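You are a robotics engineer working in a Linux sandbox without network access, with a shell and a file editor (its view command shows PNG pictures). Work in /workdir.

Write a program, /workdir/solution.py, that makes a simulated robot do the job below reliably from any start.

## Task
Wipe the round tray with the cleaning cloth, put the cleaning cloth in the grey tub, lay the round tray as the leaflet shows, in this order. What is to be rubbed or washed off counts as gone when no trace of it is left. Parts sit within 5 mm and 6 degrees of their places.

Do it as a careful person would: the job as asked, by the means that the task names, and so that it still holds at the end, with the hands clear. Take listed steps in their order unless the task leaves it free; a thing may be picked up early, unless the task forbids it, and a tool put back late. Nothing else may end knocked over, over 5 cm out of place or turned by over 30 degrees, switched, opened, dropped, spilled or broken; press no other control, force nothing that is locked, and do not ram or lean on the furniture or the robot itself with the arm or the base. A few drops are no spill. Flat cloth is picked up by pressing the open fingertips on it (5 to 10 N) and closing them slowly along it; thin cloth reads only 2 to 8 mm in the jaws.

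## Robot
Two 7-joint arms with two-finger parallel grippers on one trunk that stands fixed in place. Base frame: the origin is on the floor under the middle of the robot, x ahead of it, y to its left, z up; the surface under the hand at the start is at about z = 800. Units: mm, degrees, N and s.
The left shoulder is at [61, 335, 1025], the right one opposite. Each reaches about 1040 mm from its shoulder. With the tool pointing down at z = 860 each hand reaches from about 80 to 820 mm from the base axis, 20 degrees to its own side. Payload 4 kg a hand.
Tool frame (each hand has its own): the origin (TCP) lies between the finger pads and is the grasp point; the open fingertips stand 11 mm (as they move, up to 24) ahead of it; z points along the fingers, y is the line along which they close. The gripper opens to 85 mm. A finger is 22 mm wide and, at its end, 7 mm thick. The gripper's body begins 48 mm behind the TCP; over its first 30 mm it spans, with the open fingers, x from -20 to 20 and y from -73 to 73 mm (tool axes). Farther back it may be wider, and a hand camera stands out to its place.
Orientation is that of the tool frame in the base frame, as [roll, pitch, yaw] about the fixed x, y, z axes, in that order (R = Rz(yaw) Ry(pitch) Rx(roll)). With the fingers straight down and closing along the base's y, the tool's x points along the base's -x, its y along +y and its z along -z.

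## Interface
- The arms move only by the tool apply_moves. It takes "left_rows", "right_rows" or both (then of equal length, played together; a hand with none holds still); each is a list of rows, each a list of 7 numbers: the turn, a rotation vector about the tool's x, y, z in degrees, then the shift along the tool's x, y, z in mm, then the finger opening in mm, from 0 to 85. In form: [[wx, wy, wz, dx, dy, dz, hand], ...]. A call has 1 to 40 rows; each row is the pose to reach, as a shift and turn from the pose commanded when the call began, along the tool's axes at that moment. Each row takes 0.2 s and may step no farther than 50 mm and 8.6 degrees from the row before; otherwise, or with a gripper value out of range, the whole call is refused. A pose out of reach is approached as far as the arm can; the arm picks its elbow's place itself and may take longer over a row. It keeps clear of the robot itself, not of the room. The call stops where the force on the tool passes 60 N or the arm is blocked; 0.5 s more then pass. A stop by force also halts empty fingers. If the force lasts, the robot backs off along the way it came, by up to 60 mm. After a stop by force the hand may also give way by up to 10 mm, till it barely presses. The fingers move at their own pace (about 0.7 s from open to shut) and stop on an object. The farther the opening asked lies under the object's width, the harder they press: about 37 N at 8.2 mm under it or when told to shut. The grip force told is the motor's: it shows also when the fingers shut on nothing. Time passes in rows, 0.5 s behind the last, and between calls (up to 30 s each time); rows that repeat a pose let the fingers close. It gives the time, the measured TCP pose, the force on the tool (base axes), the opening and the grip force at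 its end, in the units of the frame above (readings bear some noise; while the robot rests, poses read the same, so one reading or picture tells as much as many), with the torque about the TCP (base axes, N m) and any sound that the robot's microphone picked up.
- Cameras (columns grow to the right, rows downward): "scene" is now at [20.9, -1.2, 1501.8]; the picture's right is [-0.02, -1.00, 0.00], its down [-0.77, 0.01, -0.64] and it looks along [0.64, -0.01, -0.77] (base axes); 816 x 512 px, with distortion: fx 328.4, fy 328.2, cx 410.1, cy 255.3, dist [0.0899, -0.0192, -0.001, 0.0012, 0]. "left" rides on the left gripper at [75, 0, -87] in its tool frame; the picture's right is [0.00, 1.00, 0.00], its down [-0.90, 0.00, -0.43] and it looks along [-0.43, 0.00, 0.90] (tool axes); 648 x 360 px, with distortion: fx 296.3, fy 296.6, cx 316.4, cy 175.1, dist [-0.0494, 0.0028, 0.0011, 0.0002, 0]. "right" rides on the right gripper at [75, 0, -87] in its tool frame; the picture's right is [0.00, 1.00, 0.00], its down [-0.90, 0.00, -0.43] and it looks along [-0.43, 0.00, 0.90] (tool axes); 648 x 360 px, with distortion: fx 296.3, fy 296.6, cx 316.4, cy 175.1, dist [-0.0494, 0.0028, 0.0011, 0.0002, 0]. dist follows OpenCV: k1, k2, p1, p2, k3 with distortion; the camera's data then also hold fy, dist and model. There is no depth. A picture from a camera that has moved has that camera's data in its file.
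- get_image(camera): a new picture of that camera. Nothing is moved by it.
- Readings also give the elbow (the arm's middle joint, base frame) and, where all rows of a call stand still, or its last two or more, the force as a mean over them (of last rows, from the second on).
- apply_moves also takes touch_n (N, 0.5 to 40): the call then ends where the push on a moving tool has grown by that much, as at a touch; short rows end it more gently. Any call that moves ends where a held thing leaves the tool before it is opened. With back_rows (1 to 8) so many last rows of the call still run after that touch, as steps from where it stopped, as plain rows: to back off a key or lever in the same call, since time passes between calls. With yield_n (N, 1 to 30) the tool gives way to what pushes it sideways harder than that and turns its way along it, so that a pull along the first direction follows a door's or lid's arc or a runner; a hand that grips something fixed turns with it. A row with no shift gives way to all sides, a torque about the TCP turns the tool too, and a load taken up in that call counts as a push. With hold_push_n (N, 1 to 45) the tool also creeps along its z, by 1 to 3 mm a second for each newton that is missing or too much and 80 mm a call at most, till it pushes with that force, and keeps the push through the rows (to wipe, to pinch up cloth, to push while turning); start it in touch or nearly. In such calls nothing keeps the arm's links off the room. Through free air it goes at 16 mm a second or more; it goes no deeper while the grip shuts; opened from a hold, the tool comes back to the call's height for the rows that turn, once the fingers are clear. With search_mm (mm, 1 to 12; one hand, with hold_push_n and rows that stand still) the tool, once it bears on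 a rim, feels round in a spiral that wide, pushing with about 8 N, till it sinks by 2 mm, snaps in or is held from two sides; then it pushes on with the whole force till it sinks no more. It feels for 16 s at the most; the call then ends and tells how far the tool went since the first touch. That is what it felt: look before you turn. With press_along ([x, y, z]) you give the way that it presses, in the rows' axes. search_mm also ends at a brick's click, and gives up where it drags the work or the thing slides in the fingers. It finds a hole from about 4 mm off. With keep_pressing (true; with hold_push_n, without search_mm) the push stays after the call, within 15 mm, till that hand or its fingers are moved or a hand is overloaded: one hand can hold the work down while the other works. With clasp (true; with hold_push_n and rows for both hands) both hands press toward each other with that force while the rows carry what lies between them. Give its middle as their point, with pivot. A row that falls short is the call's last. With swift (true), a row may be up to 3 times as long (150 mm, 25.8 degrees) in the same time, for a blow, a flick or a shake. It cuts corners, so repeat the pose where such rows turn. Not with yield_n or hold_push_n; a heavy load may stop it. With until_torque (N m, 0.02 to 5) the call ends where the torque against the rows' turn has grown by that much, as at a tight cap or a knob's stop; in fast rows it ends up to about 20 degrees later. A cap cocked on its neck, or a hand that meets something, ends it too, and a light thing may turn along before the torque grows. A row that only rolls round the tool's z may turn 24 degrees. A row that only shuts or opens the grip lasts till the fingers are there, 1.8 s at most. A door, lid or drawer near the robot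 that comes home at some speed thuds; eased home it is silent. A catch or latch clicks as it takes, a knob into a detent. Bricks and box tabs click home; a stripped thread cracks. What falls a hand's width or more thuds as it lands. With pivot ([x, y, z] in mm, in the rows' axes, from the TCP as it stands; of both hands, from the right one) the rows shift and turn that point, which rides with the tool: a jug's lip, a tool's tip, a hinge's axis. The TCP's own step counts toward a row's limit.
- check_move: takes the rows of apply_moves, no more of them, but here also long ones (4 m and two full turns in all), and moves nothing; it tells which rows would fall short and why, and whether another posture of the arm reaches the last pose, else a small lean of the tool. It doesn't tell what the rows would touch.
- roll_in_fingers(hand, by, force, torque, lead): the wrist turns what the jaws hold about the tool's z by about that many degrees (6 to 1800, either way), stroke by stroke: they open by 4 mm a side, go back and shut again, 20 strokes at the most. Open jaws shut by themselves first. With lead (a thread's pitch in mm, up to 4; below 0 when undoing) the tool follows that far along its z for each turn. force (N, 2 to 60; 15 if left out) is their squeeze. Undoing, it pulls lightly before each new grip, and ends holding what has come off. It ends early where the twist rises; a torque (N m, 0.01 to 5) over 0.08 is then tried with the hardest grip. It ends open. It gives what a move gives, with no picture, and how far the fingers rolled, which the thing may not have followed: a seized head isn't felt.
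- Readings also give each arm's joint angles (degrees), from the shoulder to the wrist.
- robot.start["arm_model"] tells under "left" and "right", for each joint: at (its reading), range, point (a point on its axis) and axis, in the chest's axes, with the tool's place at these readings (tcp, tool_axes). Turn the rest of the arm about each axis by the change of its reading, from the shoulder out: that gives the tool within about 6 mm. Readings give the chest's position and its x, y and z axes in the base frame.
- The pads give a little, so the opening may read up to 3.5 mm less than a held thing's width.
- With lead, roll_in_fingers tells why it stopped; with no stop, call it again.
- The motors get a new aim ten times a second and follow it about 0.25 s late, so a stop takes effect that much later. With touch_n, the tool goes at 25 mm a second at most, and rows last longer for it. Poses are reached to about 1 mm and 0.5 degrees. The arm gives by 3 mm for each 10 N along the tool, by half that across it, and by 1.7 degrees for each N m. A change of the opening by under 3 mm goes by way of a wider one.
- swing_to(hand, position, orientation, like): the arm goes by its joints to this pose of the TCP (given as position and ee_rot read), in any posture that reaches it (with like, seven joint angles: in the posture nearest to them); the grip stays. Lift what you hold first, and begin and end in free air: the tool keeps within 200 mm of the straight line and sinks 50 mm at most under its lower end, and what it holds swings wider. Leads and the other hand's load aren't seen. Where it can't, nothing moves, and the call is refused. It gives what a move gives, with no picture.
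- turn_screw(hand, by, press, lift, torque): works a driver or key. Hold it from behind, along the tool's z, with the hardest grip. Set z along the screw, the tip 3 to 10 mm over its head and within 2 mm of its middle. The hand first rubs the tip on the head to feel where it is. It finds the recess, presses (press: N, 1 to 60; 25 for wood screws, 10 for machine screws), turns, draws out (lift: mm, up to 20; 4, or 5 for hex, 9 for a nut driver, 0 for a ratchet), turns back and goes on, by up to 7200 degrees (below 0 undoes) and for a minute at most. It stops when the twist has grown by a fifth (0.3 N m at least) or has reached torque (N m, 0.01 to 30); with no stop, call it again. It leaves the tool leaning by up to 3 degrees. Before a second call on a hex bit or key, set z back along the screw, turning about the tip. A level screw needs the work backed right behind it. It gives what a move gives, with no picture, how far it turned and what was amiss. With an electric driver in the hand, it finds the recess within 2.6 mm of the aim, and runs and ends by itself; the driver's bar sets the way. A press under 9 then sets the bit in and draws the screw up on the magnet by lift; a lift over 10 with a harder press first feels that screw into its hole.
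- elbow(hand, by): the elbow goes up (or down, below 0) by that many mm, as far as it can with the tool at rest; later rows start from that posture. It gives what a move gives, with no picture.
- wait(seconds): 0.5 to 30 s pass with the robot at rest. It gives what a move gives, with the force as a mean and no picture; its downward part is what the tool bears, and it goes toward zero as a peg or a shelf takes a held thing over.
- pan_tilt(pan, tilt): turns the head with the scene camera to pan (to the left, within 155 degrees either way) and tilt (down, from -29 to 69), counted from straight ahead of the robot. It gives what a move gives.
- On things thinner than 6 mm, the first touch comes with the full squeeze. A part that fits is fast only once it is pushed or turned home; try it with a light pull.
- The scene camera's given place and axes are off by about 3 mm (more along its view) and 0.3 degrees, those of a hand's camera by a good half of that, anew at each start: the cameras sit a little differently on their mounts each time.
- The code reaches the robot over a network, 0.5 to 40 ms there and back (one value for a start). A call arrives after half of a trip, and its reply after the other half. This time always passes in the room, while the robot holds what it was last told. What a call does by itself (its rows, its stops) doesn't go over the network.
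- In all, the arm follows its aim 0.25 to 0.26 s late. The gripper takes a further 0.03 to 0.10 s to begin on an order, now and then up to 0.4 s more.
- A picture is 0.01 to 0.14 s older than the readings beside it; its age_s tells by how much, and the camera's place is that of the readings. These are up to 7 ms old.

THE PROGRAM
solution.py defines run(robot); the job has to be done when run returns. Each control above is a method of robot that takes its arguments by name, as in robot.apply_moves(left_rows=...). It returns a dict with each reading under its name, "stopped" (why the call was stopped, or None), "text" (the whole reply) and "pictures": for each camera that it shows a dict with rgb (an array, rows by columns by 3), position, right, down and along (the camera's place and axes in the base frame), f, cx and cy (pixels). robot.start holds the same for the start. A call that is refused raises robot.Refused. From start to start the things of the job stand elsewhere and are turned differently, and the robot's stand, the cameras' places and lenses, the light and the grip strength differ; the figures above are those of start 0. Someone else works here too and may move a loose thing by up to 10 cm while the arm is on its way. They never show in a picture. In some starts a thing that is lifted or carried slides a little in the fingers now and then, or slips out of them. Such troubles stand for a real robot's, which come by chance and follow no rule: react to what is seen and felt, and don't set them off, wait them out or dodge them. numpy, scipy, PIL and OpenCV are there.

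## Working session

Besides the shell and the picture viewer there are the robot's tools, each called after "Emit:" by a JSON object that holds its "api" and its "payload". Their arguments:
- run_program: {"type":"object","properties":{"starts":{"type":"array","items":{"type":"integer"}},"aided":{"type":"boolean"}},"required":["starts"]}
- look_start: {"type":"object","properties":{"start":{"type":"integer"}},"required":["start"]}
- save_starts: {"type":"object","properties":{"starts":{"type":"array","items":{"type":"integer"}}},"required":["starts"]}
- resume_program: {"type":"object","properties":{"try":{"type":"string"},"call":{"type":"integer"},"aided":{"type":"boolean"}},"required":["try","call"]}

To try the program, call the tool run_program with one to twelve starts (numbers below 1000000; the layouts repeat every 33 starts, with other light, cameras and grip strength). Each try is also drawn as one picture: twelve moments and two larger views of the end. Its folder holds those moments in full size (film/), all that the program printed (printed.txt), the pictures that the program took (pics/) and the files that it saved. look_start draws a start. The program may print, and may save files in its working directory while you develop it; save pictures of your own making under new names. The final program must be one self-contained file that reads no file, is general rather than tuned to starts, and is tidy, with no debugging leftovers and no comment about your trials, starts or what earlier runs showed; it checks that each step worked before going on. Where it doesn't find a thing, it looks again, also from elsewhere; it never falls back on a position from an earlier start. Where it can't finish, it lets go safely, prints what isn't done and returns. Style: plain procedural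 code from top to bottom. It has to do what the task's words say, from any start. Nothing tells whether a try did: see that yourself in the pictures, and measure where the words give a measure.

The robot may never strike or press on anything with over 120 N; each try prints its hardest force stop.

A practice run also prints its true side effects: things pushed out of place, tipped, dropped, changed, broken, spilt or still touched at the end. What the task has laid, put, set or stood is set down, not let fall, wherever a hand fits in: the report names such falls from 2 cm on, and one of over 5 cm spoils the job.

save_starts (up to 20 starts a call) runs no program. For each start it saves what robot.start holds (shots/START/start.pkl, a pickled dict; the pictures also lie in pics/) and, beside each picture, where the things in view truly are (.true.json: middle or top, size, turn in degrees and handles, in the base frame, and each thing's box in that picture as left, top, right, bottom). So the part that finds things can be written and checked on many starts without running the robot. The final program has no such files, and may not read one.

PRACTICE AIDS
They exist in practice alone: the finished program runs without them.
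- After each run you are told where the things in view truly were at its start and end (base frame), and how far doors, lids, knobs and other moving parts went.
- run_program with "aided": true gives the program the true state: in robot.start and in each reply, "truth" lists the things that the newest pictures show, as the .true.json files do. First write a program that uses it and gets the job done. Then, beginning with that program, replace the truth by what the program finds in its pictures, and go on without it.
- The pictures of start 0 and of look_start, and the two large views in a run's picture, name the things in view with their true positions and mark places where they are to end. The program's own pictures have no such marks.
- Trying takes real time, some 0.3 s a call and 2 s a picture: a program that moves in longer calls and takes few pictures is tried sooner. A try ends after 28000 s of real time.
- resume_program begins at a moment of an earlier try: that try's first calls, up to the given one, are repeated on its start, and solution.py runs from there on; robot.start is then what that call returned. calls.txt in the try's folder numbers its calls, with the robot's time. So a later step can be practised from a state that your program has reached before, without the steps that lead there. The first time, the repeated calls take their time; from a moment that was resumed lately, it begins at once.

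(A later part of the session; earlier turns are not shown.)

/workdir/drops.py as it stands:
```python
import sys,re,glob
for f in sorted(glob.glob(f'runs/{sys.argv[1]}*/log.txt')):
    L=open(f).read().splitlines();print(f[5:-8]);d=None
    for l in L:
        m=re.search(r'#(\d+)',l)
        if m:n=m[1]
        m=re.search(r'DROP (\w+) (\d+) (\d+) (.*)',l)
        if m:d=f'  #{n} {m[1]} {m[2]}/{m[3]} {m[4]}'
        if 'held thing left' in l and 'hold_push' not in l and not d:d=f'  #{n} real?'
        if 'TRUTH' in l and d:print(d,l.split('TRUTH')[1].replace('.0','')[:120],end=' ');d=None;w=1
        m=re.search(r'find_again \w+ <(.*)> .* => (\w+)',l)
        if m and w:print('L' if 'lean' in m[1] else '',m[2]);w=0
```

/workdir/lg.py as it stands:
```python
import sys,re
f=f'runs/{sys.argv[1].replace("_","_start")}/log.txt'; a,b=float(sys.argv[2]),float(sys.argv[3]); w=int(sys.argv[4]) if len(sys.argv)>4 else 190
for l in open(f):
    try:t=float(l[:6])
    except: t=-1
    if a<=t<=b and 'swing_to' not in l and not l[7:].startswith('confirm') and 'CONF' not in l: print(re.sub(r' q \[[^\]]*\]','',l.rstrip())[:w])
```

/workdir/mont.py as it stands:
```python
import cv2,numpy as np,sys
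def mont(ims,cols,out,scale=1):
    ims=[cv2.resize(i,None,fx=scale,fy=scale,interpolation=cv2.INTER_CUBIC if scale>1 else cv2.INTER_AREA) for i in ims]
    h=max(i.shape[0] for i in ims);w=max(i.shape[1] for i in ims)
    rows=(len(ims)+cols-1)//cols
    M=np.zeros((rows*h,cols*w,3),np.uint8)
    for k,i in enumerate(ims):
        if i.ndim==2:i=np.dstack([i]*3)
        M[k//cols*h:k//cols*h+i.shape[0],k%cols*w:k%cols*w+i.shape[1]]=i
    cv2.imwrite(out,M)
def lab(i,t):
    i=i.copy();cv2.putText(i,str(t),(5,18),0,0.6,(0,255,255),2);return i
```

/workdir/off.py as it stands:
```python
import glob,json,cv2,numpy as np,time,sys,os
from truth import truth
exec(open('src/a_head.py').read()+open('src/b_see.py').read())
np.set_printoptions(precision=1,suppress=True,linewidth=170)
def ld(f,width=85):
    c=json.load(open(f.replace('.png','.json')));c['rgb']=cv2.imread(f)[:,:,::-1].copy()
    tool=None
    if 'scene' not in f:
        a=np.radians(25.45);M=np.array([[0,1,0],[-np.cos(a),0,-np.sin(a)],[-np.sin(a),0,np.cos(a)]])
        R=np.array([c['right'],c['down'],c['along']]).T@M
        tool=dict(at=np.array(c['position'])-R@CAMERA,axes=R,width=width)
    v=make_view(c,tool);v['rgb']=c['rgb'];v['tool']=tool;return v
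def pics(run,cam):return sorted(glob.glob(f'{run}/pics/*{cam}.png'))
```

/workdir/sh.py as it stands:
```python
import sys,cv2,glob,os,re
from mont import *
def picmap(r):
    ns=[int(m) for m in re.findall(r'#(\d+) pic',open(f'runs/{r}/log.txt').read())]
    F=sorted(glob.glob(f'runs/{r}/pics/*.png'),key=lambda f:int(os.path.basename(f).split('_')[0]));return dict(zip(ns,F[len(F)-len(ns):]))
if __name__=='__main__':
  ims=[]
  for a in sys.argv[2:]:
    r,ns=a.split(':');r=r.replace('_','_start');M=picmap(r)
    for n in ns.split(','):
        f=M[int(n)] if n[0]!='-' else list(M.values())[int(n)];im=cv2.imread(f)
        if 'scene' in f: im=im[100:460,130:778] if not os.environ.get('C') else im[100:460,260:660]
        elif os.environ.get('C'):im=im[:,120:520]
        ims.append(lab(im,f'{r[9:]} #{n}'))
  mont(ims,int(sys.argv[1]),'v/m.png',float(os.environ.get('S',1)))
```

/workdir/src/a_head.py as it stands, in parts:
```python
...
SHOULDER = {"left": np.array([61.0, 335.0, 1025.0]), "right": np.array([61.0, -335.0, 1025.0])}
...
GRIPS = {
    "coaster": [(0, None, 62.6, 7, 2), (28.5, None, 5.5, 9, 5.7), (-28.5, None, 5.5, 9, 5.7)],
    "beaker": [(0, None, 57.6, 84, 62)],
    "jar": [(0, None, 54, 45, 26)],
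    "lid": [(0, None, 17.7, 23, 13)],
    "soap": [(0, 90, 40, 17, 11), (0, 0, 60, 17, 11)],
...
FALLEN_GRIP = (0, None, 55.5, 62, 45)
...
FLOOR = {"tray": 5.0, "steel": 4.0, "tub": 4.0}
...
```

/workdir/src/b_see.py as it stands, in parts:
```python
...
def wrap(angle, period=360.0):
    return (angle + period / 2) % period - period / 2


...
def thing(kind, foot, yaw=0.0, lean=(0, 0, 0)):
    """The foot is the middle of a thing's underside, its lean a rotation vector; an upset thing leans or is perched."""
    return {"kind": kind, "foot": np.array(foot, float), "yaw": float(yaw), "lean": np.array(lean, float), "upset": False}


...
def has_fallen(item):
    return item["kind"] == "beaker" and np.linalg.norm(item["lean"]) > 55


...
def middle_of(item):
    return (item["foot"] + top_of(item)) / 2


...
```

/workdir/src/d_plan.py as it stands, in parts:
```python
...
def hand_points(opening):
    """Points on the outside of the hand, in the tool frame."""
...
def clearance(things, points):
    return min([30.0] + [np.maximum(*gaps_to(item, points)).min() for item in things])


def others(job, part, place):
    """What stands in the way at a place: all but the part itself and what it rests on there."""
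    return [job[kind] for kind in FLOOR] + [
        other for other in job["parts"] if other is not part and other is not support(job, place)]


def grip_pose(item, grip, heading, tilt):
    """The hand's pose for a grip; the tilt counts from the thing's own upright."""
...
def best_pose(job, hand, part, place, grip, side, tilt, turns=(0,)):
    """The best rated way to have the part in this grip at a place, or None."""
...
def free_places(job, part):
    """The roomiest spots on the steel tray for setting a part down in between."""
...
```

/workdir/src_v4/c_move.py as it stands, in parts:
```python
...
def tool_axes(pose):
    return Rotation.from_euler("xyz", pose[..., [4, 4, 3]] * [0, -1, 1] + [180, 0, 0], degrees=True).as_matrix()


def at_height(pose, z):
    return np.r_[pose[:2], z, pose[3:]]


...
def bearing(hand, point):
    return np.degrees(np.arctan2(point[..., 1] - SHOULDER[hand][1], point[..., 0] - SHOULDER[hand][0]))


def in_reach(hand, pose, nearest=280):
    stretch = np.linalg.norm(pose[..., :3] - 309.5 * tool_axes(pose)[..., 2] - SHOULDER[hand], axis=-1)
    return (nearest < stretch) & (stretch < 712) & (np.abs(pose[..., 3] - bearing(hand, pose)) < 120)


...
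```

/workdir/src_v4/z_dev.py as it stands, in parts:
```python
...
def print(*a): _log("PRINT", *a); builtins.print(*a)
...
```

```bash
cd /workdir && for r in 199 203 209 212 215; do echo == $r; grep -E "SURVEY|plan_next" runs/019_start$r/log.txt | tail -n 40 | awk '{print}' | grep -E "UPSET|None" | cut -c1-900 | tail -n 4; done; cat t12.py
```

```text
== 199
 623.7   SURVEY <lid [ 644.3 -150.1  857.7] y-90.0 s0.86> <dish [642.8 -55.  805. ] y-89.5 s0.86> <jar [ 643.1 -150.1  805. ] y-90.0 s0.88> <coaster [743.2 -48.9 805. ] y-90.0 s0.69> <beaker [ 736.3 -123.8  833.6] y-0.0 s0.91 lean[72.8 22.6] UPSET> <beaker [735.5 -67.1 842.9] y0.0 s0.71 lean[61.6 65.4] UPSET> <soap [344.5 207.9 804. ] y-1.2 s0.83> <coaster [ 389.5 -138.6  804. ] y0.0 s0.39> <steel [380.6 162.5 800. ] y-89.2 s0.67 lean[-0.  0.]> <tub [ 357.9 -157.4  800. ] y-91.4 s0.62 lean[ 0. -0.]>
 623.7 plan_next [<coaster [ 742.5 -141.1  805. ] y-90.0>] [<beaker [ 736.3 -123.8  833.6] y-0.0 s0.91 lean[72.8 22.6] UPSET> <beaker [735.5 -67.1 842.9] y0.0 s0.71 lean[61.6 65.4] UPSET> <soap [344.5 207.9 804. ] y-1.2 s0.83>] => None
 717.2   SURVEY <lid [ 644.3 -150.1  857.7] y-90.0 s0.86> <dish [642.8 -55.  805. ] y-89.5 s0.86> <jar [ 643.1 -150.1  805. ] y-90.0 s0.88> <coaster [743.2 -48.9 805. ] y-90.0 s0.69> <beaker [ 736.3 -123.8  833.6] y-0.0 s0.91 lean[72.8 22.6] UPSET> <beaker [735.5 -67.1 842.9] y0.0 s0.71 lean[61.6 65.4] UPSET> <soap [344.5 207.9 804. ] y-1.2 s0.84> <coaster [ 389.5 -128.1  804. ] y0.0 s0.40> <steel [380.6 161.7 800. ] y-89.2 s0.66 lean[ 0. -0.]> <tub [ 357.9 -158.2  800. ] y-91.4 s0.62 lean[-0. -0.]>
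 717.2 plan_next [<coaster [ 742.5 -141.1  805. ] y-90.0>] [<beaker [ 736.3 -123.8  833.6] y-0.0 s0.91 lean[72.8 22.6] UPSET> <beaker [735.5 -67.1 842.9] y0.0 s0.71 lean[61.6 65.4] UPSET> <soap [344.5 207.9 804. ] y-1.2 s0.84>] => None
== 203
1060.7   SURVEY <lid [ 691.4 -249.8  857.7] y-90.0 s0.85> <dish [ 691.1 -154.3  805. ] y-89.7 s0.85> <jar [ 691.3 -248.9  805. ] y-90.0 s0.86> <coaster [ 791.1 -240.5  805. ] y-90.0 s0.72> <coaster [ 798.  -149.3  805. ] y-0.0 s0.82> <beaker [ 542.4 -241.4  838.7] y0.0 s0.59 lean[-104.2   -5.9] UPSET> <beaker [743.1 -74.5 831.5] y0.0 s0.79 lean[89.2  0.3] UPSET> <soap [404.  29. 804.] y-60.8 s0.87> <steel [434.4  75.2 800. ] y-90.1 s0.68 lean[0. 0.]> <tub [ 435.1 -242.7  800. ] y-91.7 s0.53 lean[ 0. -0.]>
1060.7 plan_next [<coaster [ 791.5 -148.5  805. ] y-90.0>] [<coaster [ 798.  -149.3  805. ] y-0.0 s0.82> <beaker [ 542.4 -241.4  838.7] y0.0 s0.59 lean[-104.2   -5.9] UPSET> <beaker [743.1 -74.5 831.5] y0.0 s0.79 lean[89.2  0.3] UPSET>] => <plan right <coaster [ 798.  -149.3  805. ] y-0.0 s0.82>->[ 791.5 -148.5  805. ] w62.6 take[ 793.3 -157.4  828.2   60.    30. ] put[ 785.2 -155.5  828.2   48.    30. ] c8.2 wide80.6>
1115.1   SURVEY <lid [ 691.4 -249.8  857.7] y-90.0 s0.85> <dish [ 691.1 -154.3  805. ] y-89.7 s0.85> <jar [ 691.3 -248.9  805. ] y-90.0 s0.86> <coaster [ 791.1 -240.5  805. ] y-90.0 s0.72> <coaster [ 797.7 -149.2  805. ] y0.0 s0.81> <beaker [ 542.4 -241.4  838.7] y0.0 s0.59 lean[-104.2   -5.9] UPSET> <beaker [743.1 -74.5 831.5] y0.0 s0.79 lean[89.2  0.3] UPSET> <soap [404.  29. 804.] y-60.8 s0.86> <steel [434.8  75.1 800. ] y-90.1 s0.67 lean[0. 0.]> <tub [ 435.1 -242.8  800. ] y-91.5 s0.52 lean[ 0. -0.]>
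1115.1 plan_next [<coaster [ 791.5 -148.5  805. ] y-90.0>] [<coaster [ 797.7 -149.2  805. ] y0.0 s0.81> <beaker [ 542.4 -241.4  838.7] y0.0 s0.59 lean[-104.2   -5.9] UPSET> <beaker [743.1 -74.5 831.5] y0.0 s0.79 lean[89.2  0.3] UPSET>] => <plan right <coaster [ 797.7 -149.2  805. ] y0.0 s0.81>->[ 791.5 -148.5  805. ] w62.6 take[ 793.1 -157.3  828.2   60.    30. ] put[ 785.2 -155.5  828.2   48.    30. ] c8.2 wide80.6>
== 209
 656.6   SURVEY <jar [ 643.1 -101.9  805. ] y-90.0 s0.73> <dish [640.  -7. 805.] y-90.1 s0.81> <coaster [741.6 -92.3 805. ] y-90.0 s0.83> <coaster [747.8  -0.6 805. ] y-90.0 s0.78> <beaker [697.5  77.7 829.4] y0.0 s0.83 lean[87.1 -7.7] UPSET> <beaker [740.8 -91.9 810. ] y-90.0 s0.80> <lid [461.9 511.9 800. ] y0.0 s0.84> <soap [371.9 366.4 804. ] y-84.7 s0.74> <steel [383.3 224.9 800. ] y-90.1 s0.69 lean[-0. -0.]> <tub [ 407.3 -109.6  800. ] y-99.7 s0.63 lean[-0. -0.]>
 656.6 plan_next [<coaster [741.4  -0.1 805. ] y-90.0>] [<coaster [747.8  -0.6 805. ] y-90.0 s0.78> <beaker [697.5  77.7 829.4] y0.0 s0.83 lean[87.1 -7.7] UPSET> <lid [461.9 511.9 800. ] y0.0 s0.84>] => None
 698.8   SURVEY <jar [ 643.1 -101.9  805. ] y-90.0 s0.73> <dish [640.  -7. 805.] y-90.1 s0.81> <coaster [741.6 -92.3 805. ] y-90.0 s0.83> <coaster [747.8  -0.6 805. ] y-90.0 s0.78> <beaker [697.5  77.7 829.4] y0.0 s0.83 lean[87.1 -7.7] UPSET> <beaker [740.8 -91.9 810. ] y-90.0 s0.80> <lid [461.9 508.9 800. ] y0.0 s0.84> <soap [371.9 369.4 804. ] y-84.7 s0.75> <steel [383.6 224.4 800. ] y-90.0 s0.68 lean[-0. -0.]> <tub [ 407.4 -110.2  800. ] y-99.6 s0.64 lean[-0. -0.]>
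 698.8 plan_next [<coaster [741.4  -0.1 805. ] y-90.0>] [<coaster [747.8  -0.6 805. ] y-90.0 s0.78> <beaker [697.5  77.7 829.4] y0.0 s0.83 lean[87.1 -7.7] UPSET> <lid [461.9 508.9 800. ] y0.0 s0.84>] => None
== 212
 770.9   SURVEY <jar [ 641.3 -149.5  805. ] y-90.0 s0.73> <coaster [ 742.4 -139.6  805. ] y-90.0 s0.57> <coaster [741.3 -48.7 805. ] y-90.0 s0.55> <lid [ 640.3 -149.   857.7] y-90.0 s0.80> <dish [642.9 -54.9 801.6] y-89.6 s0.53 lean[ 6.9 -1.9] UPSET> <beaker [589.5 -82.2 845.7] y-0.0 s0.74 lean[ 3.6 83.8] UPSET> <soap [365.4 269.9 804. ] y-72.7 s0.79> <beaker [371.4  38.9 804. ] y0.0 s0.59> <steel [385.  175.5 800. ] y-90.1 s0.71 lean[0. 0.]> <tub [ 369.3 -170.5  800. ] y-84.1 s0.63 lean[ 0. -0.]>
 770.9 plan_next [<dish [642.4 -54.6 805. ] y-90.0>] [<dish [642.9 -54.9 801.6] y-89.6 s0.53 lean[ 6.9 -1.9] UPSET> <beaker [589.5 -82.2 845.7] y-0.0 s0.74 lean[ 3.6 83.8] UPSET> <soap [365.4 269.9 804. ] y-72.7 s0.79>] => None
 810.9   SURVEY <jar [ 641.3 -149.5  805. ] y-90.0 s0.73> <coaster [ 742.4 -139.6  805. ] y-90.0 s0.57> <coaster [741.3 -48.7 805. ] y-90.0 s0.55> <lid [ 640.3 -149.   857.7] y-90.0 s0.80> <dish [642.9 -54.9 801.6] y-89.6 s0.53 lean[ 6.9 -1.9] UPSET> <beaker [589.5 -82.2 845.7] y-0.0 s0.74 lean[ 3.6 83.8] UPSET> <soap [365.4 269.9 804. ] y-72.7 s0.80> <beaker [371.4  40.4 804. ] y0.0 s0.59> <steel [384.9 175.6 800. ] y-90.0 s0.73 lean[-0.  0.]> <tub [ 369.3 -170.4  800. ] y-84.1 s0.62 lean[ 0. -0.]>
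 810.9 plan_next [<dish [642.4 -54.6 805. ] y-90.0>] [<dish [642.9 -54.9 801.6] y-89.6 s0.53 lean[ 6.9 -1.9] UPSET> <beaker [589.5 -82.2 845.7] y-0.0 s0.74 lean[ 3.6 83.8] UPSET> <soap [365.4 269.9 804. ] y-72.7 s0.80>] => None
== 215
 773.2   SURVEY <lid [ 644.5 -101.4  857.7] y-90.0 s0.87> <dish [643.3  -6.2 805. ] y-90.0 s0.71> <jar [ 643.2 -100.5  805. ] y-90.0 s0.66> <coaster [743.   1. 805.] y-90.0 s0.78> <coaster [745.5 -89.6 805. ] y-90.0 s0.69> <soap [644.2  -5.2 810. ] y-90.7 s0.59> <beaker [744.6 -91.3 810. ] y-90.0 s0.56> <beaker [717.2 -21.2 826.4] y-0.0 s0.55 lean[ 24.2 -61.5] UPSET> <steel [386.9 224.7 800. ] y-90.1 s0.70 lean[-0.  0.]> <tub [365.5 -90.2 800. ] y-87.0 s0.62 lean[-0.  0.]>
 773.2 plan_next [<beaker [743.2   1.  810. ] y-90.0>] [<beaker [717.2 -21.2 826.4] y-0.0 s0.55 lean[ 24.2 -61.5] UPSET>] => None
 804.1   SURVEY <lid [ 644.5 -101.4  857.7] y-90.0 s0.87> <dish [643.3  -6.2 805. ] y-90.0 s0.71> <jar [ 643.2 -100.5  805. ] y-90.0 s0.66> <coaster [743.   1. 805.] y-90.0 s0.78> <coaster [745.5 -89.6 805. ] y-90.0 s0.69> <soap [644.2  -5.2 810. ] y-90.7 s0.59> <beaker [744.6 -91.3 810. ] y-90.0 s0.56> <beaker [717.2 -21.2 826.4] y-0.0 s0.55 lean[ 24.2 -61.5] UPSET> <steel [386.6 224.2 800. ] y-90.1 s0.72 lean[ 0. -0.]> <tub [365.3 -90.2 800. ] y-87.2 s0.61 lean[-0. -0.]>
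 804.1 plan_next [<beaker [743.2   1.  810. ] y-90.0>] [<beaker [717.2 -21.2 826.4] y-0.0 s0.55 lean[ 24.2 -61.5] UPSET>] => None
from off import *
from multiprocessing import Pool
for n in 'c_move d_plan e_find f_wipe g_lay'.split(): exec(open(f'src/{n}.py').read())
def one(s):
    T=[thing(t['kind'],t['p'],t['yaw']) for t in truth(s)];t0=time.time();R=np.random.default_rng(s)
    job={t['kind']:t for t in T if t['kind'] in FLOOR};job['parts']=[dict(t,tries=0) for t in T if t['kind'] in GRIPS];job['failed grips']=[]
    c=job['tray']['foot'];used=[]
    G=LEAFLET[0]+LEAFLET[1][:1+s%2]
    for k,x,y in G:
        p=[p for p in job['parts'] if p['kind']==k and not any(p is u for u in used)][0];used.append(p)
        p.update(thing(k,c+[x,y,0],-90));p['foot'][2]=level(job,p)
    b=[p for p in job['parts'] if p['kind']=='beaker' and not any(p is u for u in used)][0]
    while True:
        m=c+[R.uniform(-380,80),R.uniform(-100,300),0]
        if in_basin(job,m,0) or beside(job['tub'],m)<30:continue
        h=R.uniform(0,360)
        for z in np.arange(827,850,2):
            f=on_its_side(np.r_[m[:2],z],h);P=np.concatenate([skin(dict(f,foot=f['foot']))]+[np.linspace(skin(f)[:32:2],skin(f)[48:],8).reshape(-1,3)])
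            if z>=800+26+max([FLOOR[k] for k in FLOOR if beside(job[k],m)<0],default=0) and clearance([o for o in others(job,b,f) if o is not b],P)>-4:break
        else:continue
        break
    b.update(f);line=f'{s:2d} {m[:2]-c[:2]} z{z} h{h:.0f}: '
    for n in range(5):
        goals,spare=what_is_left(job)
        if not b['upset']:break
        p=plan_next(job,goals,spare)
        if p is None or p['part'] is not b:line+='FAIL ';break
        Rr=np.array(plan_route(job,p,raised(p['take'],12),raised(p['put'],20),0))
        line+=p['hand'][0]+(' lie' if p['goal']['upset'] else ' up')+' take%s put%s c%.0f top%.0f| '%(p['take'][3:].round(),p['put'][3:].round(),p['clear'],Rr[:,2].max())
        p['part'].update(p['goal'])
    return line+'%.0fs'%(time.time()-t0)
with Pool(2) as P:
    for r in P.imap(one,range(40)):print(r,flush=True)
```

```bash
cd /workdir && python sh.py 3 019_199:-1 019_203:-1 019_209:-1 019_212:-1 019_215:-1 019_201:281
```

```text
(no output)
```

View /workdir/v/m.png

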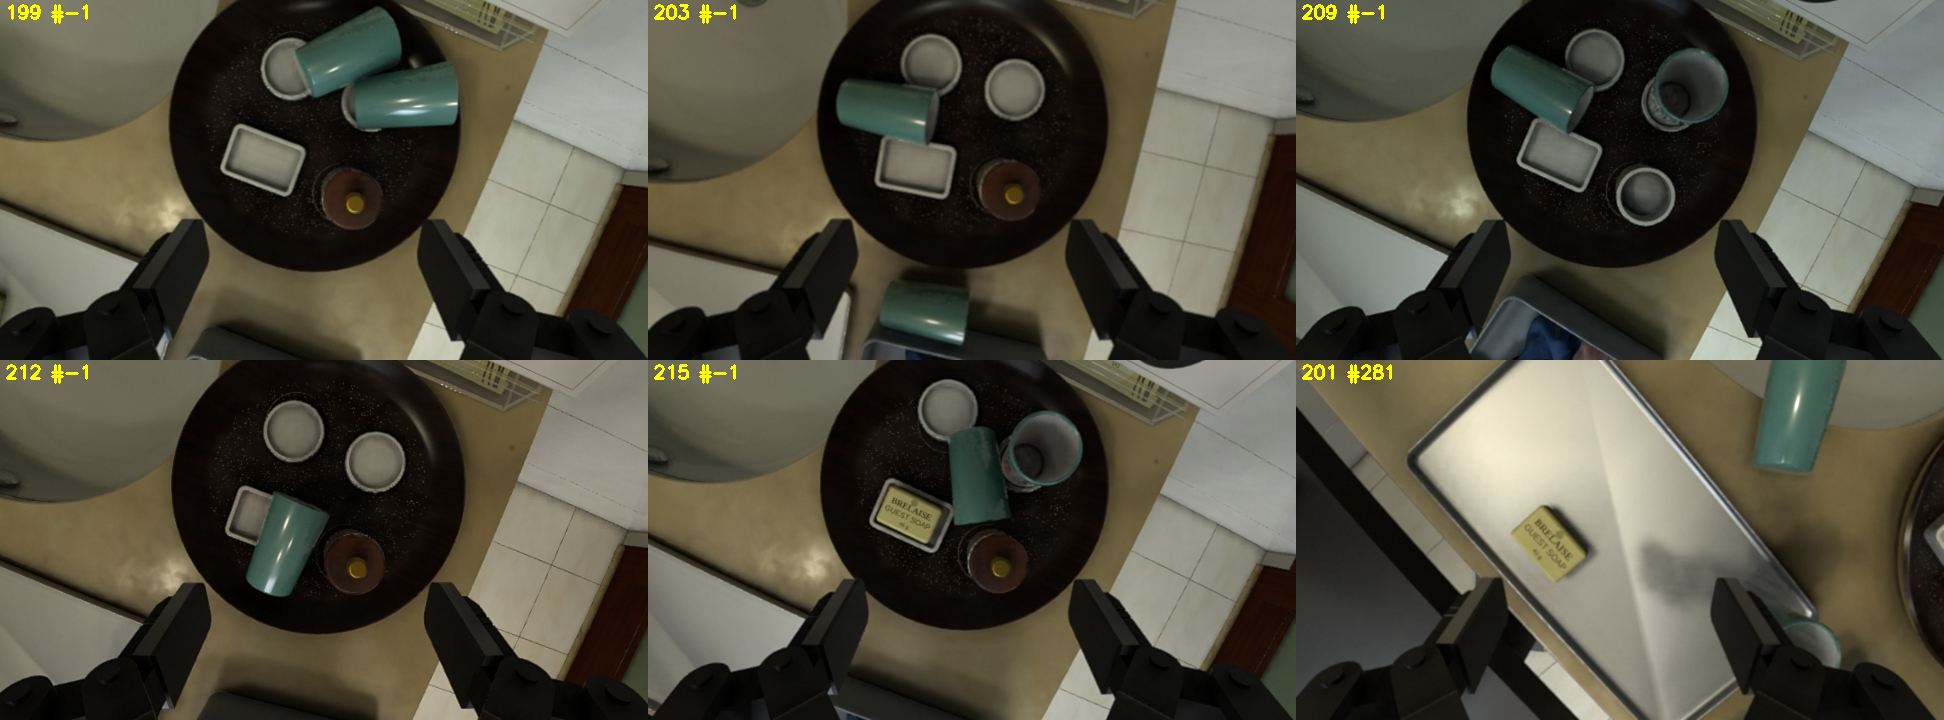

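```bash
cd /workdir && cat off.py && cat > t17.py <<'E'
from off import *
import re,sys
for n in 'c_move d_plan e_find f_wipe g_lay'.split(): exec(open(f'src/{n}.py').read())
def parse(line):
    out=[]
    for m in re.finditer(r'<(\w+) \[([^\]]*)\] y(\S+?)(?: s\S+?)?(?: lean\[([^\]]*)\])?( UPSET)?>',line):
        t=thing(m[1],[float(x) for x in m[2].split()],float(m[3]),[float(x) for x in m[4].split()]+[0] if m[4] else (0,0,0));t['upset']=bool(m[5]);t['tries']=0;out.append(t)
    return out
def state(r,k=-1):
    L=open(f'runs/{r.replace("_","_start")}/log.txt').read().splitlines()
    T=parse([l for l in L if 'SURVEY' in l][k])+parse([l for l in L if 'MEAS' in l][-1])
    job={t['kind']:t for t in T if t['kind'] in FLOOR};job['parts']=[t for t in T if t['kind'] in GRIPS];job['failed grips']=[]
    return job
if __name__=='__main__':
  np.set_printoptions(precision=0,suppress=True,linewidth=200)
  for r in ['019_199','019_203','019_209','019_212','019_215']:
    job=state(r)
    for b in job['parts']:
      if has_fallen(b):
        print(r,middle_of(b),b['lean'],'places',len(free_places(job,b)))
        for hand in SHOULDER:
          for tilt in np.outer([-1, 1], [35, 45, 55, 75, 90, 105, 120]).flat:
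            t=best_pose(job,hand,b,b,FALLEN_GRIP,None,tilt)
            if t:print('   ',hand,tilt,'clear %.1f'%t[1],t[2],t[3])
E
python t17.py
```

```text
import glob,json,cv2,numpy as np,time,sys,os
from truth import truth
exec(open('src/a_head.py').read()+open('src/b_see.py').read())
np.set_printoptions(precision=1,suppress=True,linewidth=170)
def ld(f,width=85):
    c=json.load(open(f.replace('.png','.json')));c['rgb']=cv2.imread(f)[:,:,::-1].copy()
    tool=None
    if 'scene' not in f:
        a=np.radians(25.45);M=np.array([[0,1,0],[-np.cos(a),0,-np.sin(a)],[-np.sin(a),0,np.cos(a)]])
        R=np.array([c['right'],c['down'],c['along']]).T@M
        tool=dict(at=np.array(c['position'])-R@CAMERA,axes=R,width=width)
    v=make_view(c,tool);v['rgb']=c['rgb'];v['tool']=tool;return v
def pics(run,cam):return sorted(glob.glob(f'{run}/pics/*{cam}.png'))
019_199 [ 749. -165.  844.] [73. 23.  0.] places 25
019_199 [768. -97. 843.] [62. 65.  0.] places 25
019_203 [ 540. -199.  828.] [-104.   -6.    0.] places 25
019_203 [ 743. -118.  832.] [89.  0.  0.] places 25
019_209 [694.  34. 831.] [87. -8.  0.] places 25
019_212 [633. -84. 850.] [ 4. 84.  0.] places 25
019_215 [680. -36. 844.] [ 24. -62.   0.] places 25
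```

```bash
cd /workdir && cat > t18.py <<'E'
from t17 import *
np.set_printoptions(precision=0,suppress=True,linewidth=200)
for r in ['019_199','019_203','019_209','019_212','019_215']:
    job=state(r)
    for b in job['parts']:
      if has_fallen(b):
        print(r,middle_of(b),b['lean'])
        leaning = np.degrees(np.arctan2(-b["lean"][0], b["lean"][1]))
        for hand in ['right','left']:
         for h in (leaning,leaning+180):
          ahead=bearing(hand,b['foot']);h=ahead+wrap(h-ahead)
          for tilt in np.outer([-1, 1], [45, 60, 75, 90, 105, 120]).flat:
            pose=grip_pose(b,FALLEN_GRIP,h,tilt)
            if abs(pose[4])>58 or not in_reach(hand,pose):continue
            P=pose[:3]+hand_points(FALLEN_GRIP[2]+6)@tool_axes(pose).T
            c=sorted((round(clearance([o],P)),o['kind']) for o in others(job,b,b))[:2]
            print('   ',hand,tilt,pose,in_reach(hand,at_height(pose,940)),c)
E
python t18.py
```

```text
019_199 [ 749. -165.  844.] [73. 23.  0.]
    left 120 [ 753. -177.  853.  -73.   44.] False [(-15, 'beaker'), (3, 'lid')]
019_199 [768. -97. 843.] [62. 65.  0.]
    right 120 [ 778. -107.  849.  -43.   30.] False [(-26, 'beaker'), (27, 'coaster')]
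    right -120 [ 778. -107.  849.  137.  -30.] False [(-26, 'beaker'), (27, 'coaster')]
    left 120 [ 778. -107.  849.  -43.   30.] False [(-26, 'beaker'), (27, 'coaster')]
019_203 [ 540. -199.  828.] [-104.   -6.    0.]
    right 60 [ 539. -177.  828.   93.  -44.] True [(-6, 'tub'), (6, 'steel')]
    right 75 [ 539. -178.  829.   93.  -29.] True [(-6, 'tub'), (7, 'tray')]
    right 90 [ 539. -180.  830.   93.  -14.] True [(-6, 'tub'), (7, 'tray')]
    right 105 [ 539. -182.  830.   93.    1.] True [(-6, 'tub'), (6, 'tray')]
    right 120 [ 539. -183.  830.   93.   16.] True [(-6, 'tub'), (5, 'tray')]
    right -60 [ 539. -177.  828.  -87.   44.] True [(-6, 'tub'), (7, 'tray')]
    right -75 [ 539. -178.  829.  -87.   29.] True [(-6, 'tub'), (7, 'tray')]
    right -90 [ 539. -180.  830.  -87.   14.] True [(-6, 'tub'), (7, 'tray')]
    right -105 [ 539. -182.  830.  -87.   -1.] True [(-6, 'tub'), (6, 'tray')]
    right -120 [ 539. -183.  830.  -87.  -16.] True [(-6, 'tub'), (5, 'tray')]
    left -60 [ 539. -177.  828.  -87.   44.] True [(-6, 'tub'), (7, 'tray')]
    left -75 [ 539. -178.  829.  -87.   29.] True [(-6, 'tub'), (7, 'tray')]
    left -90 [ 539. -180.  830.  -87.   14.] True [(-6, 'tub'), (7, 'tray')]
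019_203 [ 743. -118.  832.] [89.  0.  0.]
    right 45 [ 743. -141.  837.  -90.  -44.] True [(-6, 'lid'), (-1, 'dish')]
    right 60 [ 743. -140.  838.  -90.  -29.] True [(-1, 'dish'), (1, 'coaster')]
    right 75 [ 743. -138.  839.  -90.  -14.] False [(1, 'dish'), (2, 'coaster')]
    right -45 [ 743. -141.  837.   90.   44.] True [(-6, 'lid'), (-1, 'dish')]
    right -60 [ 743. -140.  838.   90.   29.] True [(-1, 'dish'), (1, 'coaster')]
    right -75 [ 743. -138.  839.   90.   14.] False [(1, 'dish'), (2, 'coaster')]
019_209 [694.  34. 831.] [87. -8.  0.]
    right -45 [692.  11. 837.  85.  42.] True [(-9, 'beaker'), (-1, 'dish')]
    right -60 [692.  13. 838.  85.  27.] True [(-1, 'dish'), (1, 'coaster')]
    right -75 [692.  15. 839.  85.  12.] False [(1, 'dish'), (2, 'coaster')]
    left 105 [692.  18. 839. -95.  18.] True [(0, 'dish'), (2, 'coaster')]
    left 120 [692.  20. 838. -95.  33.] True [(-1, 'dish'), (0, 'coaster')]
    left -105 [692.  18. 839.  85. -18.] True [(0, 'dish'), (2, 'coaster')]
    left -120 [692.  20. 838.  85. -33.] True [(-1, 'dish'), (0, 'coaster')]
019_212 [633. -84. 850.] [ 4. 84.  0.]
    right 75 [652. -85. 859.  -2.  -9.] False [(-8, 'lid'), (-6, 'jar')]
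    right 90 [650. -85. 859.  -2.   6.] True [(-9, 'lid'), (-6, 'jar')]
    right 105 [649. -85. 859.  -2.  21.] True [(-9, 'lid'), (-6, 'jar')]
    right 120 [647. -85. 858.  -2.  36.] True [(-11, 'lid'), (-6, 'jar')]
    left 90 [650. -85. 859.  -2.   6.] False [(-9, 'lid'), (-6, 'jar')]
    left 105 [649. -85. 859.  -2.  21.] True [(-9, 'lid'), (-6, 'jar')]
    left 120 [647. -85. 858.  -2.  36.] True [(-11, 'lid'), (-6, 'jar')]
019_215 [680. -36. 844.] [ 24. -62.   0.]
    right -45 [662. -43. 858.  21.  21.] True [(-11, 'lid'), (-2, 'jar')]
    right -60 [664. -42. 858.  21.   6.] True [(-5, 'lid'), (1, 'jar')]
    left -45 [662. -43. 858.  21.  21.] True [(-11, 'lid'), (-2, 'jar')]
    left -60 [664. -42. 858.  21.   6.] False [(-5, 'lid'), (1, 'jar')]
```

```bash
cd /workdir && python drops.py 016 | cut -c1-150 | awk '{print}' | grep -vE "t0 +(L )?True$" | head -70; python drops.py 016 | grep -c "#"; for r in 015 018; do python drops.py $r | grep real | cut -c1-150; done
```

```text
016_start199
  #236 lid 32/35 [ 596.3 -126.9  917.8]  lid[584, -109, 825]t14 L True
  #325 beaker 5/5 [ 744.  -141.6  915.8]  beaker[439, 188, 848]t0 beaker[740, -139, 858]t16 L True
  #452 soap 18/21 [601.3 -52.2 878.6]  soap[544, -26, 830]t36 L True
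016_start201
016_start203
  #91 coaster 6/38 [376.   43.1 863.8]  coaster[579, 25, 806]t0 coaster[378, -2, 823]t27  False
  #143 coaster 13/18 [ 734.8 -174.5  841.1]  coaster[717, -147, 811]t0 coaster[378, -2, 823]t27  True
016_start204
  #148 dish 6/25 [507.3 159.  866.6]  dish[494, 187, 816]t7 L True
  #411 soap 12/21 [544.5 -69.8 860.4]  soap[516, -64, 820]t18  True
016_start208
  #259 beaker 8/22 [ 495.8 -123.2  926.9]  beaker[522, 17, 844]t0 beaker[391, -87, 830]t87  False
  #309 beaker 7/19 [626.3 -38.6 926.2]  beaker[568, 53, 826]t87 beaker[391, -87, 830]t87  False
016_start209
016_start212
016_start215
  #243 dish 7/19 [429.3 306.6 871. ]  dish[405, 336, 819]t18 L True
  #423 beaker 21/29 [692.5  57.4 927.3]  beaker[699, 22, 831]t87 beaker[553, 77, 848]t0 soap[716, 277, 688]t169  False
  #483 real?  coaster[747, -96, 811]t0 beaker[695, 21, 831]t87 coaster[756, -7, 811]t0 soap[716, 277, 688]t169  True
016_start218
  #92 coaster 11/30 [ 434.4 -114.9  890. ]  coaster[437, 77, 810]t0 coaster[400, -153, 815]t174 L True
  #207 coaster 9/26 [569.5  80.2 925.7]  coaster[556, 98, 806]t0 coaster[400, -153, 815]t174  True
016_start226
  #215 dish 24/27 [ 665.7 -205.9  864.8]  dish[640, -193, 825]t25 L True
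  #324 lid 20/24 [ 652.2 -239.3  919.2]  lid[627, -225, 829]t35 L True
  #418 beaker 7/16 [ 714.4 -127.2  927.2]  beaker[564, 155, 844]t0 beaker[717, -179, 844]t87  False
016_start230
  #55 jar 5/37 [446.  325.4 878.4]  jar[448, 383, 837]t21  False
  #161 coaster 7/31 [379.3 131.3 871.6]  coaster[339, 130, 810]t0 coaster[364, 73, 816]t11  True
  #325 beaker 13/19 [665.2 -76.2 913.4]  beaker[522, 221, 844]t0 beaker[694, -74, 843]t87  False
  #377 beaker 15/23 [688.3   9.3 925.7]  beaker[684, -15, 834]t82 beaker[703, -106, 835]t81  False
016_start231
  #54 jar 5/30 [567.  240.6 878.6]  jar[922, 208, 695]t86  False
  #98 coaster 24/32 [ 701.2 -116.4  861.5]  coaster[686, -89, 825]t27 coaster[389, -60, 810]t0 jar[922, 208, 695]t86 L True
  #128 coaster 20/24 [460.  206.5 873.2]  coaster[474, 213, 810]t0 coaster[389, -60, 810]t0 jar[922, 208, 695]t86  True
  #249 dish 7/17 [628.7 -20.1 855.9]  dish[611, 64, 806]t0 jar[922, 208, 695]t86  True
65Traceback (most recent call last):
  File "/workdir/drops.py", line 12, in <module>
    if m and w:print('L' if 'lean' in m[1] else '',m[2]);w=0
             ^
NameError: name 'w' is not defined
```

```bash
cd /workdir && python lg.py 019_209 485 498 230; echo; python lg.py 019_209 145 157 200; echo; python lg.py 019_212 284 294 200; echo; python lg.py 019_201 655 680 200
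```

```text
 485.6   #250 r n7 [449.3  -4.6 964.6] w 85.1 f [ 0.1 -0.6 -0.2]
 485.6   #251 pic right
 486.8   #252 r n3 [452.7 -78.  967.5] w 85.1 f [-0.2  0.5 -0.3]
 486.8   #253 pic right
 488.9   #254 r n4 [379.4   9.6 965.4] w 85.1 f [-0.4  0.1 -0.3]
 488.9   #255 pic right
 488.9   LEAN <beaker [496.3  35.  834.2] y0.0 s0.80 lean[-53.5 -74.4] UPSET> beaker err [-1.4 -0.3 -4.1] tilt 95 True
 488.9 measure_freely right <beaker [496.3  35.  834.2] y0.0 s0.80 lean[-53.5 -74.4] UPSET> . => True
 488.9 look_closely <beaker [496.3  35.  834.2] y0.0 s0.80 lean[-53.5 -74.4] UPSET> => True
 488.9 all_there . => True
 495.3   #256 r n18 [441.   75.4 940.6] w 61.1 f [-0.1 -0.1 -0.7]
 497.0   #257 r n1 touch_n=4 [441.8  73.5 911.7] w 61.1 f [-0.1 -0.1  0.9]
 497.0   #258 pic right
 497.0 pick_up <plan right <beaker [496.3  35.  834.2] y0.0 s0.80 lean[-53.5 -74.4] UPSET>->[335.6 136.8 804. ] w55.5 take[441.3  74.5 836.3 144.3 -56.6] put[333.6 133.4 871.7  60.   35. ] c2.9 wide61.5> => False
 497.0 put_back right => None

 147.0   #72 r n10 [314.  136.8 940.1] w 85.4 f [0.5 1.1 0. ]
 147.0   #73 pic right
 147.0 look_closely <coaster [341.  190.8 804. ] y0.0 s0.82> => True
 147.0 all_there . => True
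 151.3   #74 r n7 [336.3 189.3 940.8] w 81.0 f [-0.4 -0.8  0.2]
 155.0   #75 r n2 touch_n=4 [337.4 189.9 859.8] w 81.0 f [0.5 0.4 0.6]
 155.0   #76 pic right
 155.0 pick_up <plan right <coaster [341.  190.8 804. ] y0.0 s0.82>->[741.4 -92.1 805. ] w62.6 take[337.2 189.1 826.4  24.   15. ] put[737.4 -91.2 827.4 -12.   15. ] c15.5 wide80.6> => False
 155.0 put_back right => None
 156.2   #77 r n3 [337.3 189.9 860.1] w 81.0 f [-0.2 -0.2 -0.2]

 284.0   #147 r n9 [312.4  39.5 938.5] w 85.4 f [ 0.3 -0.8  0.3]
 284.0   #148 pic right
 284.0 look_closely <dish [346.2  88.4 804. ] y-45.1 s0.71> => True
 284.0 all_there . => True
 288.4   #149 r n15 [343.2  90.9 941.7] w 74.2 f [ 0.4 -0.2 -0.5]
 292.8   #150 r n2 touch_n=4 [344.8  91.6 863.5] w 74.2 f [-0.2 -0.3  0.4]
 292.8   #151 pic right
 292.8 pick_up <plan right <dish [346.2  88.4 804. ] y-45.1 s0.71>->[642.4 -54.6 805. ] w56 take[343.1  91.5 828.  -45.1  15. ] put[642.4 -58.9 829.   90.   15. ] c8.4 wide74> => False
 292.8 put_back right => None

 657.5   #389 r n22 [ 643.7 -203.2  865.5] w 39.9 f [-0.3  0.  -0.8]
 657.5   #390 pic right
 657.5   EXP <soap [ 643.5 -202.4  831.6] y-90.4> soap err [-0.5  0.6  4.6] tilt 1 dyaw -0.4 FIT soap err [-0.5  2.   4.6] tilt 1 dyaw -0.5 SLID [-0.   1.4  0. ] -0.1
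 657.5 held_part <plan right <soap [338.6  63.1 804. ] y-90.4 s0.91>->[ 642.5 -203.4  810. ] w40 take[338.8  62.3 837.9  89.9  -0.2] put[ 642.5 -203.4  843.5   90.     0. ] c6.7 wide58> 0.00 => <soap 
 658.3   #391 r n1 touch_n=6 [ 642.8 -205.4  865.2] w 39.9 f [ 0.4  0.  -0.9]
 660.4   #392 r n11 touch_n=3 [ 640.9 -205.4  849.2] w 39.9 f [1.  0.2 1.4] stopped in row 8 (right hand): TOUCH
 661.3   #393 r n2 [ 641.4 -207.1  863.1] w 39.9 f [-0.6  0.3  1. ]
 661.3   #394 pic right
 661.3   EXP <soap [ 641.2 -206.3  829.2] y-89.9> soap err [ 0.2 -0.3  5.2] tilt 1 dyaw 0.1 FIT soap err [-0.5  2.9  5.2] tilt 1 dyaw 0.8 SLID [-0.7  3.2  0. ] 0.7
 661.3 held_part <plan right <soap [338.6  63.1 804. ] y-90.4 s0.91>->[ 642.5 -203.4  810. ] w40 take[338.8  62.3 837.9  89.9  -0.2] put[ 642.5 -203.4  843.5   90.     0. ] c6.7 wide58> 0.00 => <soap 
 662.2   #395 r n1 touch_n=6 [ 642.8 -207.7  862.9] w 39.9 f [-0.1 -0.7 -0.7]
 664.1   #396 r n10 touch_n=3 [ 643.4 -206.7  849.3] w 39.9 f [ 0.2 -0.9  0.8] stopped in row 7 (right hand): TOUCH
 665.0   #397 r n2 [ 643.  -206.6  862.7] w 39.9 f [ 0.   0.2 -0.5]
 665.0   #398 pic right
 665.0   EXP <soap [ 642.8 -205.8  828.8] y-90.7> soap err [-0.2  0.2  4.8] tilt 1 dyaw -0.7 FIT soap err [-0.2  3.2  4.8] tilt 1 dyaw -0.8 SLID [0. 3. 0.] -0.1
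 665.0 held_part <plan right <soap [338.6  63.1 804. ] y-90.4 s0.91>->[ 642.5 -203.4  810. ] w40 take[338.8  62.3 837.9  89.9  -0.2] put[ 642.5 -203.4  843.5   90.     0. ] c6.7 wide58> 0.00 => <soap 
 665.9   #399 r n1 touch_n=6 [ 643.1 -206.7  863.7] w 39.9 f [-0.2 -0.1 -0.5]
 667.8   #400 r n10 touch_n=3 [ 642.6 -207.8  849.1] w 39.9 f [-0.6  0.6  0.2] stopped in row 7 (right hand): TOUCH
 668.7   #401 r n2 [ 643.1 -208.2  862.4] w 39.9 f [-0.6 -0.9  0.1]
 668.7   #402 pic right
 668.7   EXP <soap [ 642.9 -207.4  828.5] y-89.7> soap err [-0.1  0.6  4.5] tilt 1 dyaw -0.7 FIT soap err [-0.3  3.6  4.5] tilt 1 dyaw -0.9 SLID [-0.2  2.9  0. ] -0.3
 668.7 held_part <plan right <soap [338.6  63.1 804. ] y-90.4 s0.91>->[ 642.5 -203.4  810. ] w40 take[338.8  62.3 837.9  89.9  -0.2] put[ 642.5 -203.4  843.5   90.     0. ] c6.7 wide58> 0.00 => <soap 
 670.8   #403 r n10 touch_n=3 [ 643.  -207.   849.3] w 39.9 f [-0.4  0.  -0.5] stopped in row 7 (right hand): TOUCH
 671.8   #404 r n2 [ 643.5 -207.5  863. ] w 39.9 f [ 0.2  0.5 -0.5]
 671.8   SEAT soap [ 0.6 -0.3 19.1] False
 671.8 set_down <plan right <soap [338.6  63.1 804. ] y-90.4 s0.91>->[ 642.5 -203.4  810. ] w40 take[338.8  62.3 837.9  89.9  -0.2] put[ 642.5 -203.4  843.5   90.     0. ] c6.7 wide58> => False
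 676.9   #405 r n22 [339.7  64.  862.5] w 39.9 f [-0.5  0.2 -1.7]
 679.1   #406 r n13 touch_n=3 [339.4  64.9 843.1] w 39.9 f [0.9 0.2 0.9] stopped in row 9 (right hand): TOUCH
 679.1 put_back right => None
```

```bash
cd /workdir && for a in "209 155.0" "209 497.0" "212 292.8"; do set -- $a; grep -E "^ *$2 " runs/019_start$1/log.txt | grep -E "confirm|all_there" | cut -c1-150; echo; done; python sh.py 3 019_209:76,258 019_212:151
```

```text
 155.0 confirm <coaster [341.  190.8 804. ] y0.0 s0.82> . => 0

 497.0 confirm <beaker [496.3  35.  834.2] y0.0 s0.80 lean[-53.5 -74.4] UPSET> . => 0

 292.8 confirm <dish [346.2  88.4 804. ] y-45.1 s0.71> . => 0
```

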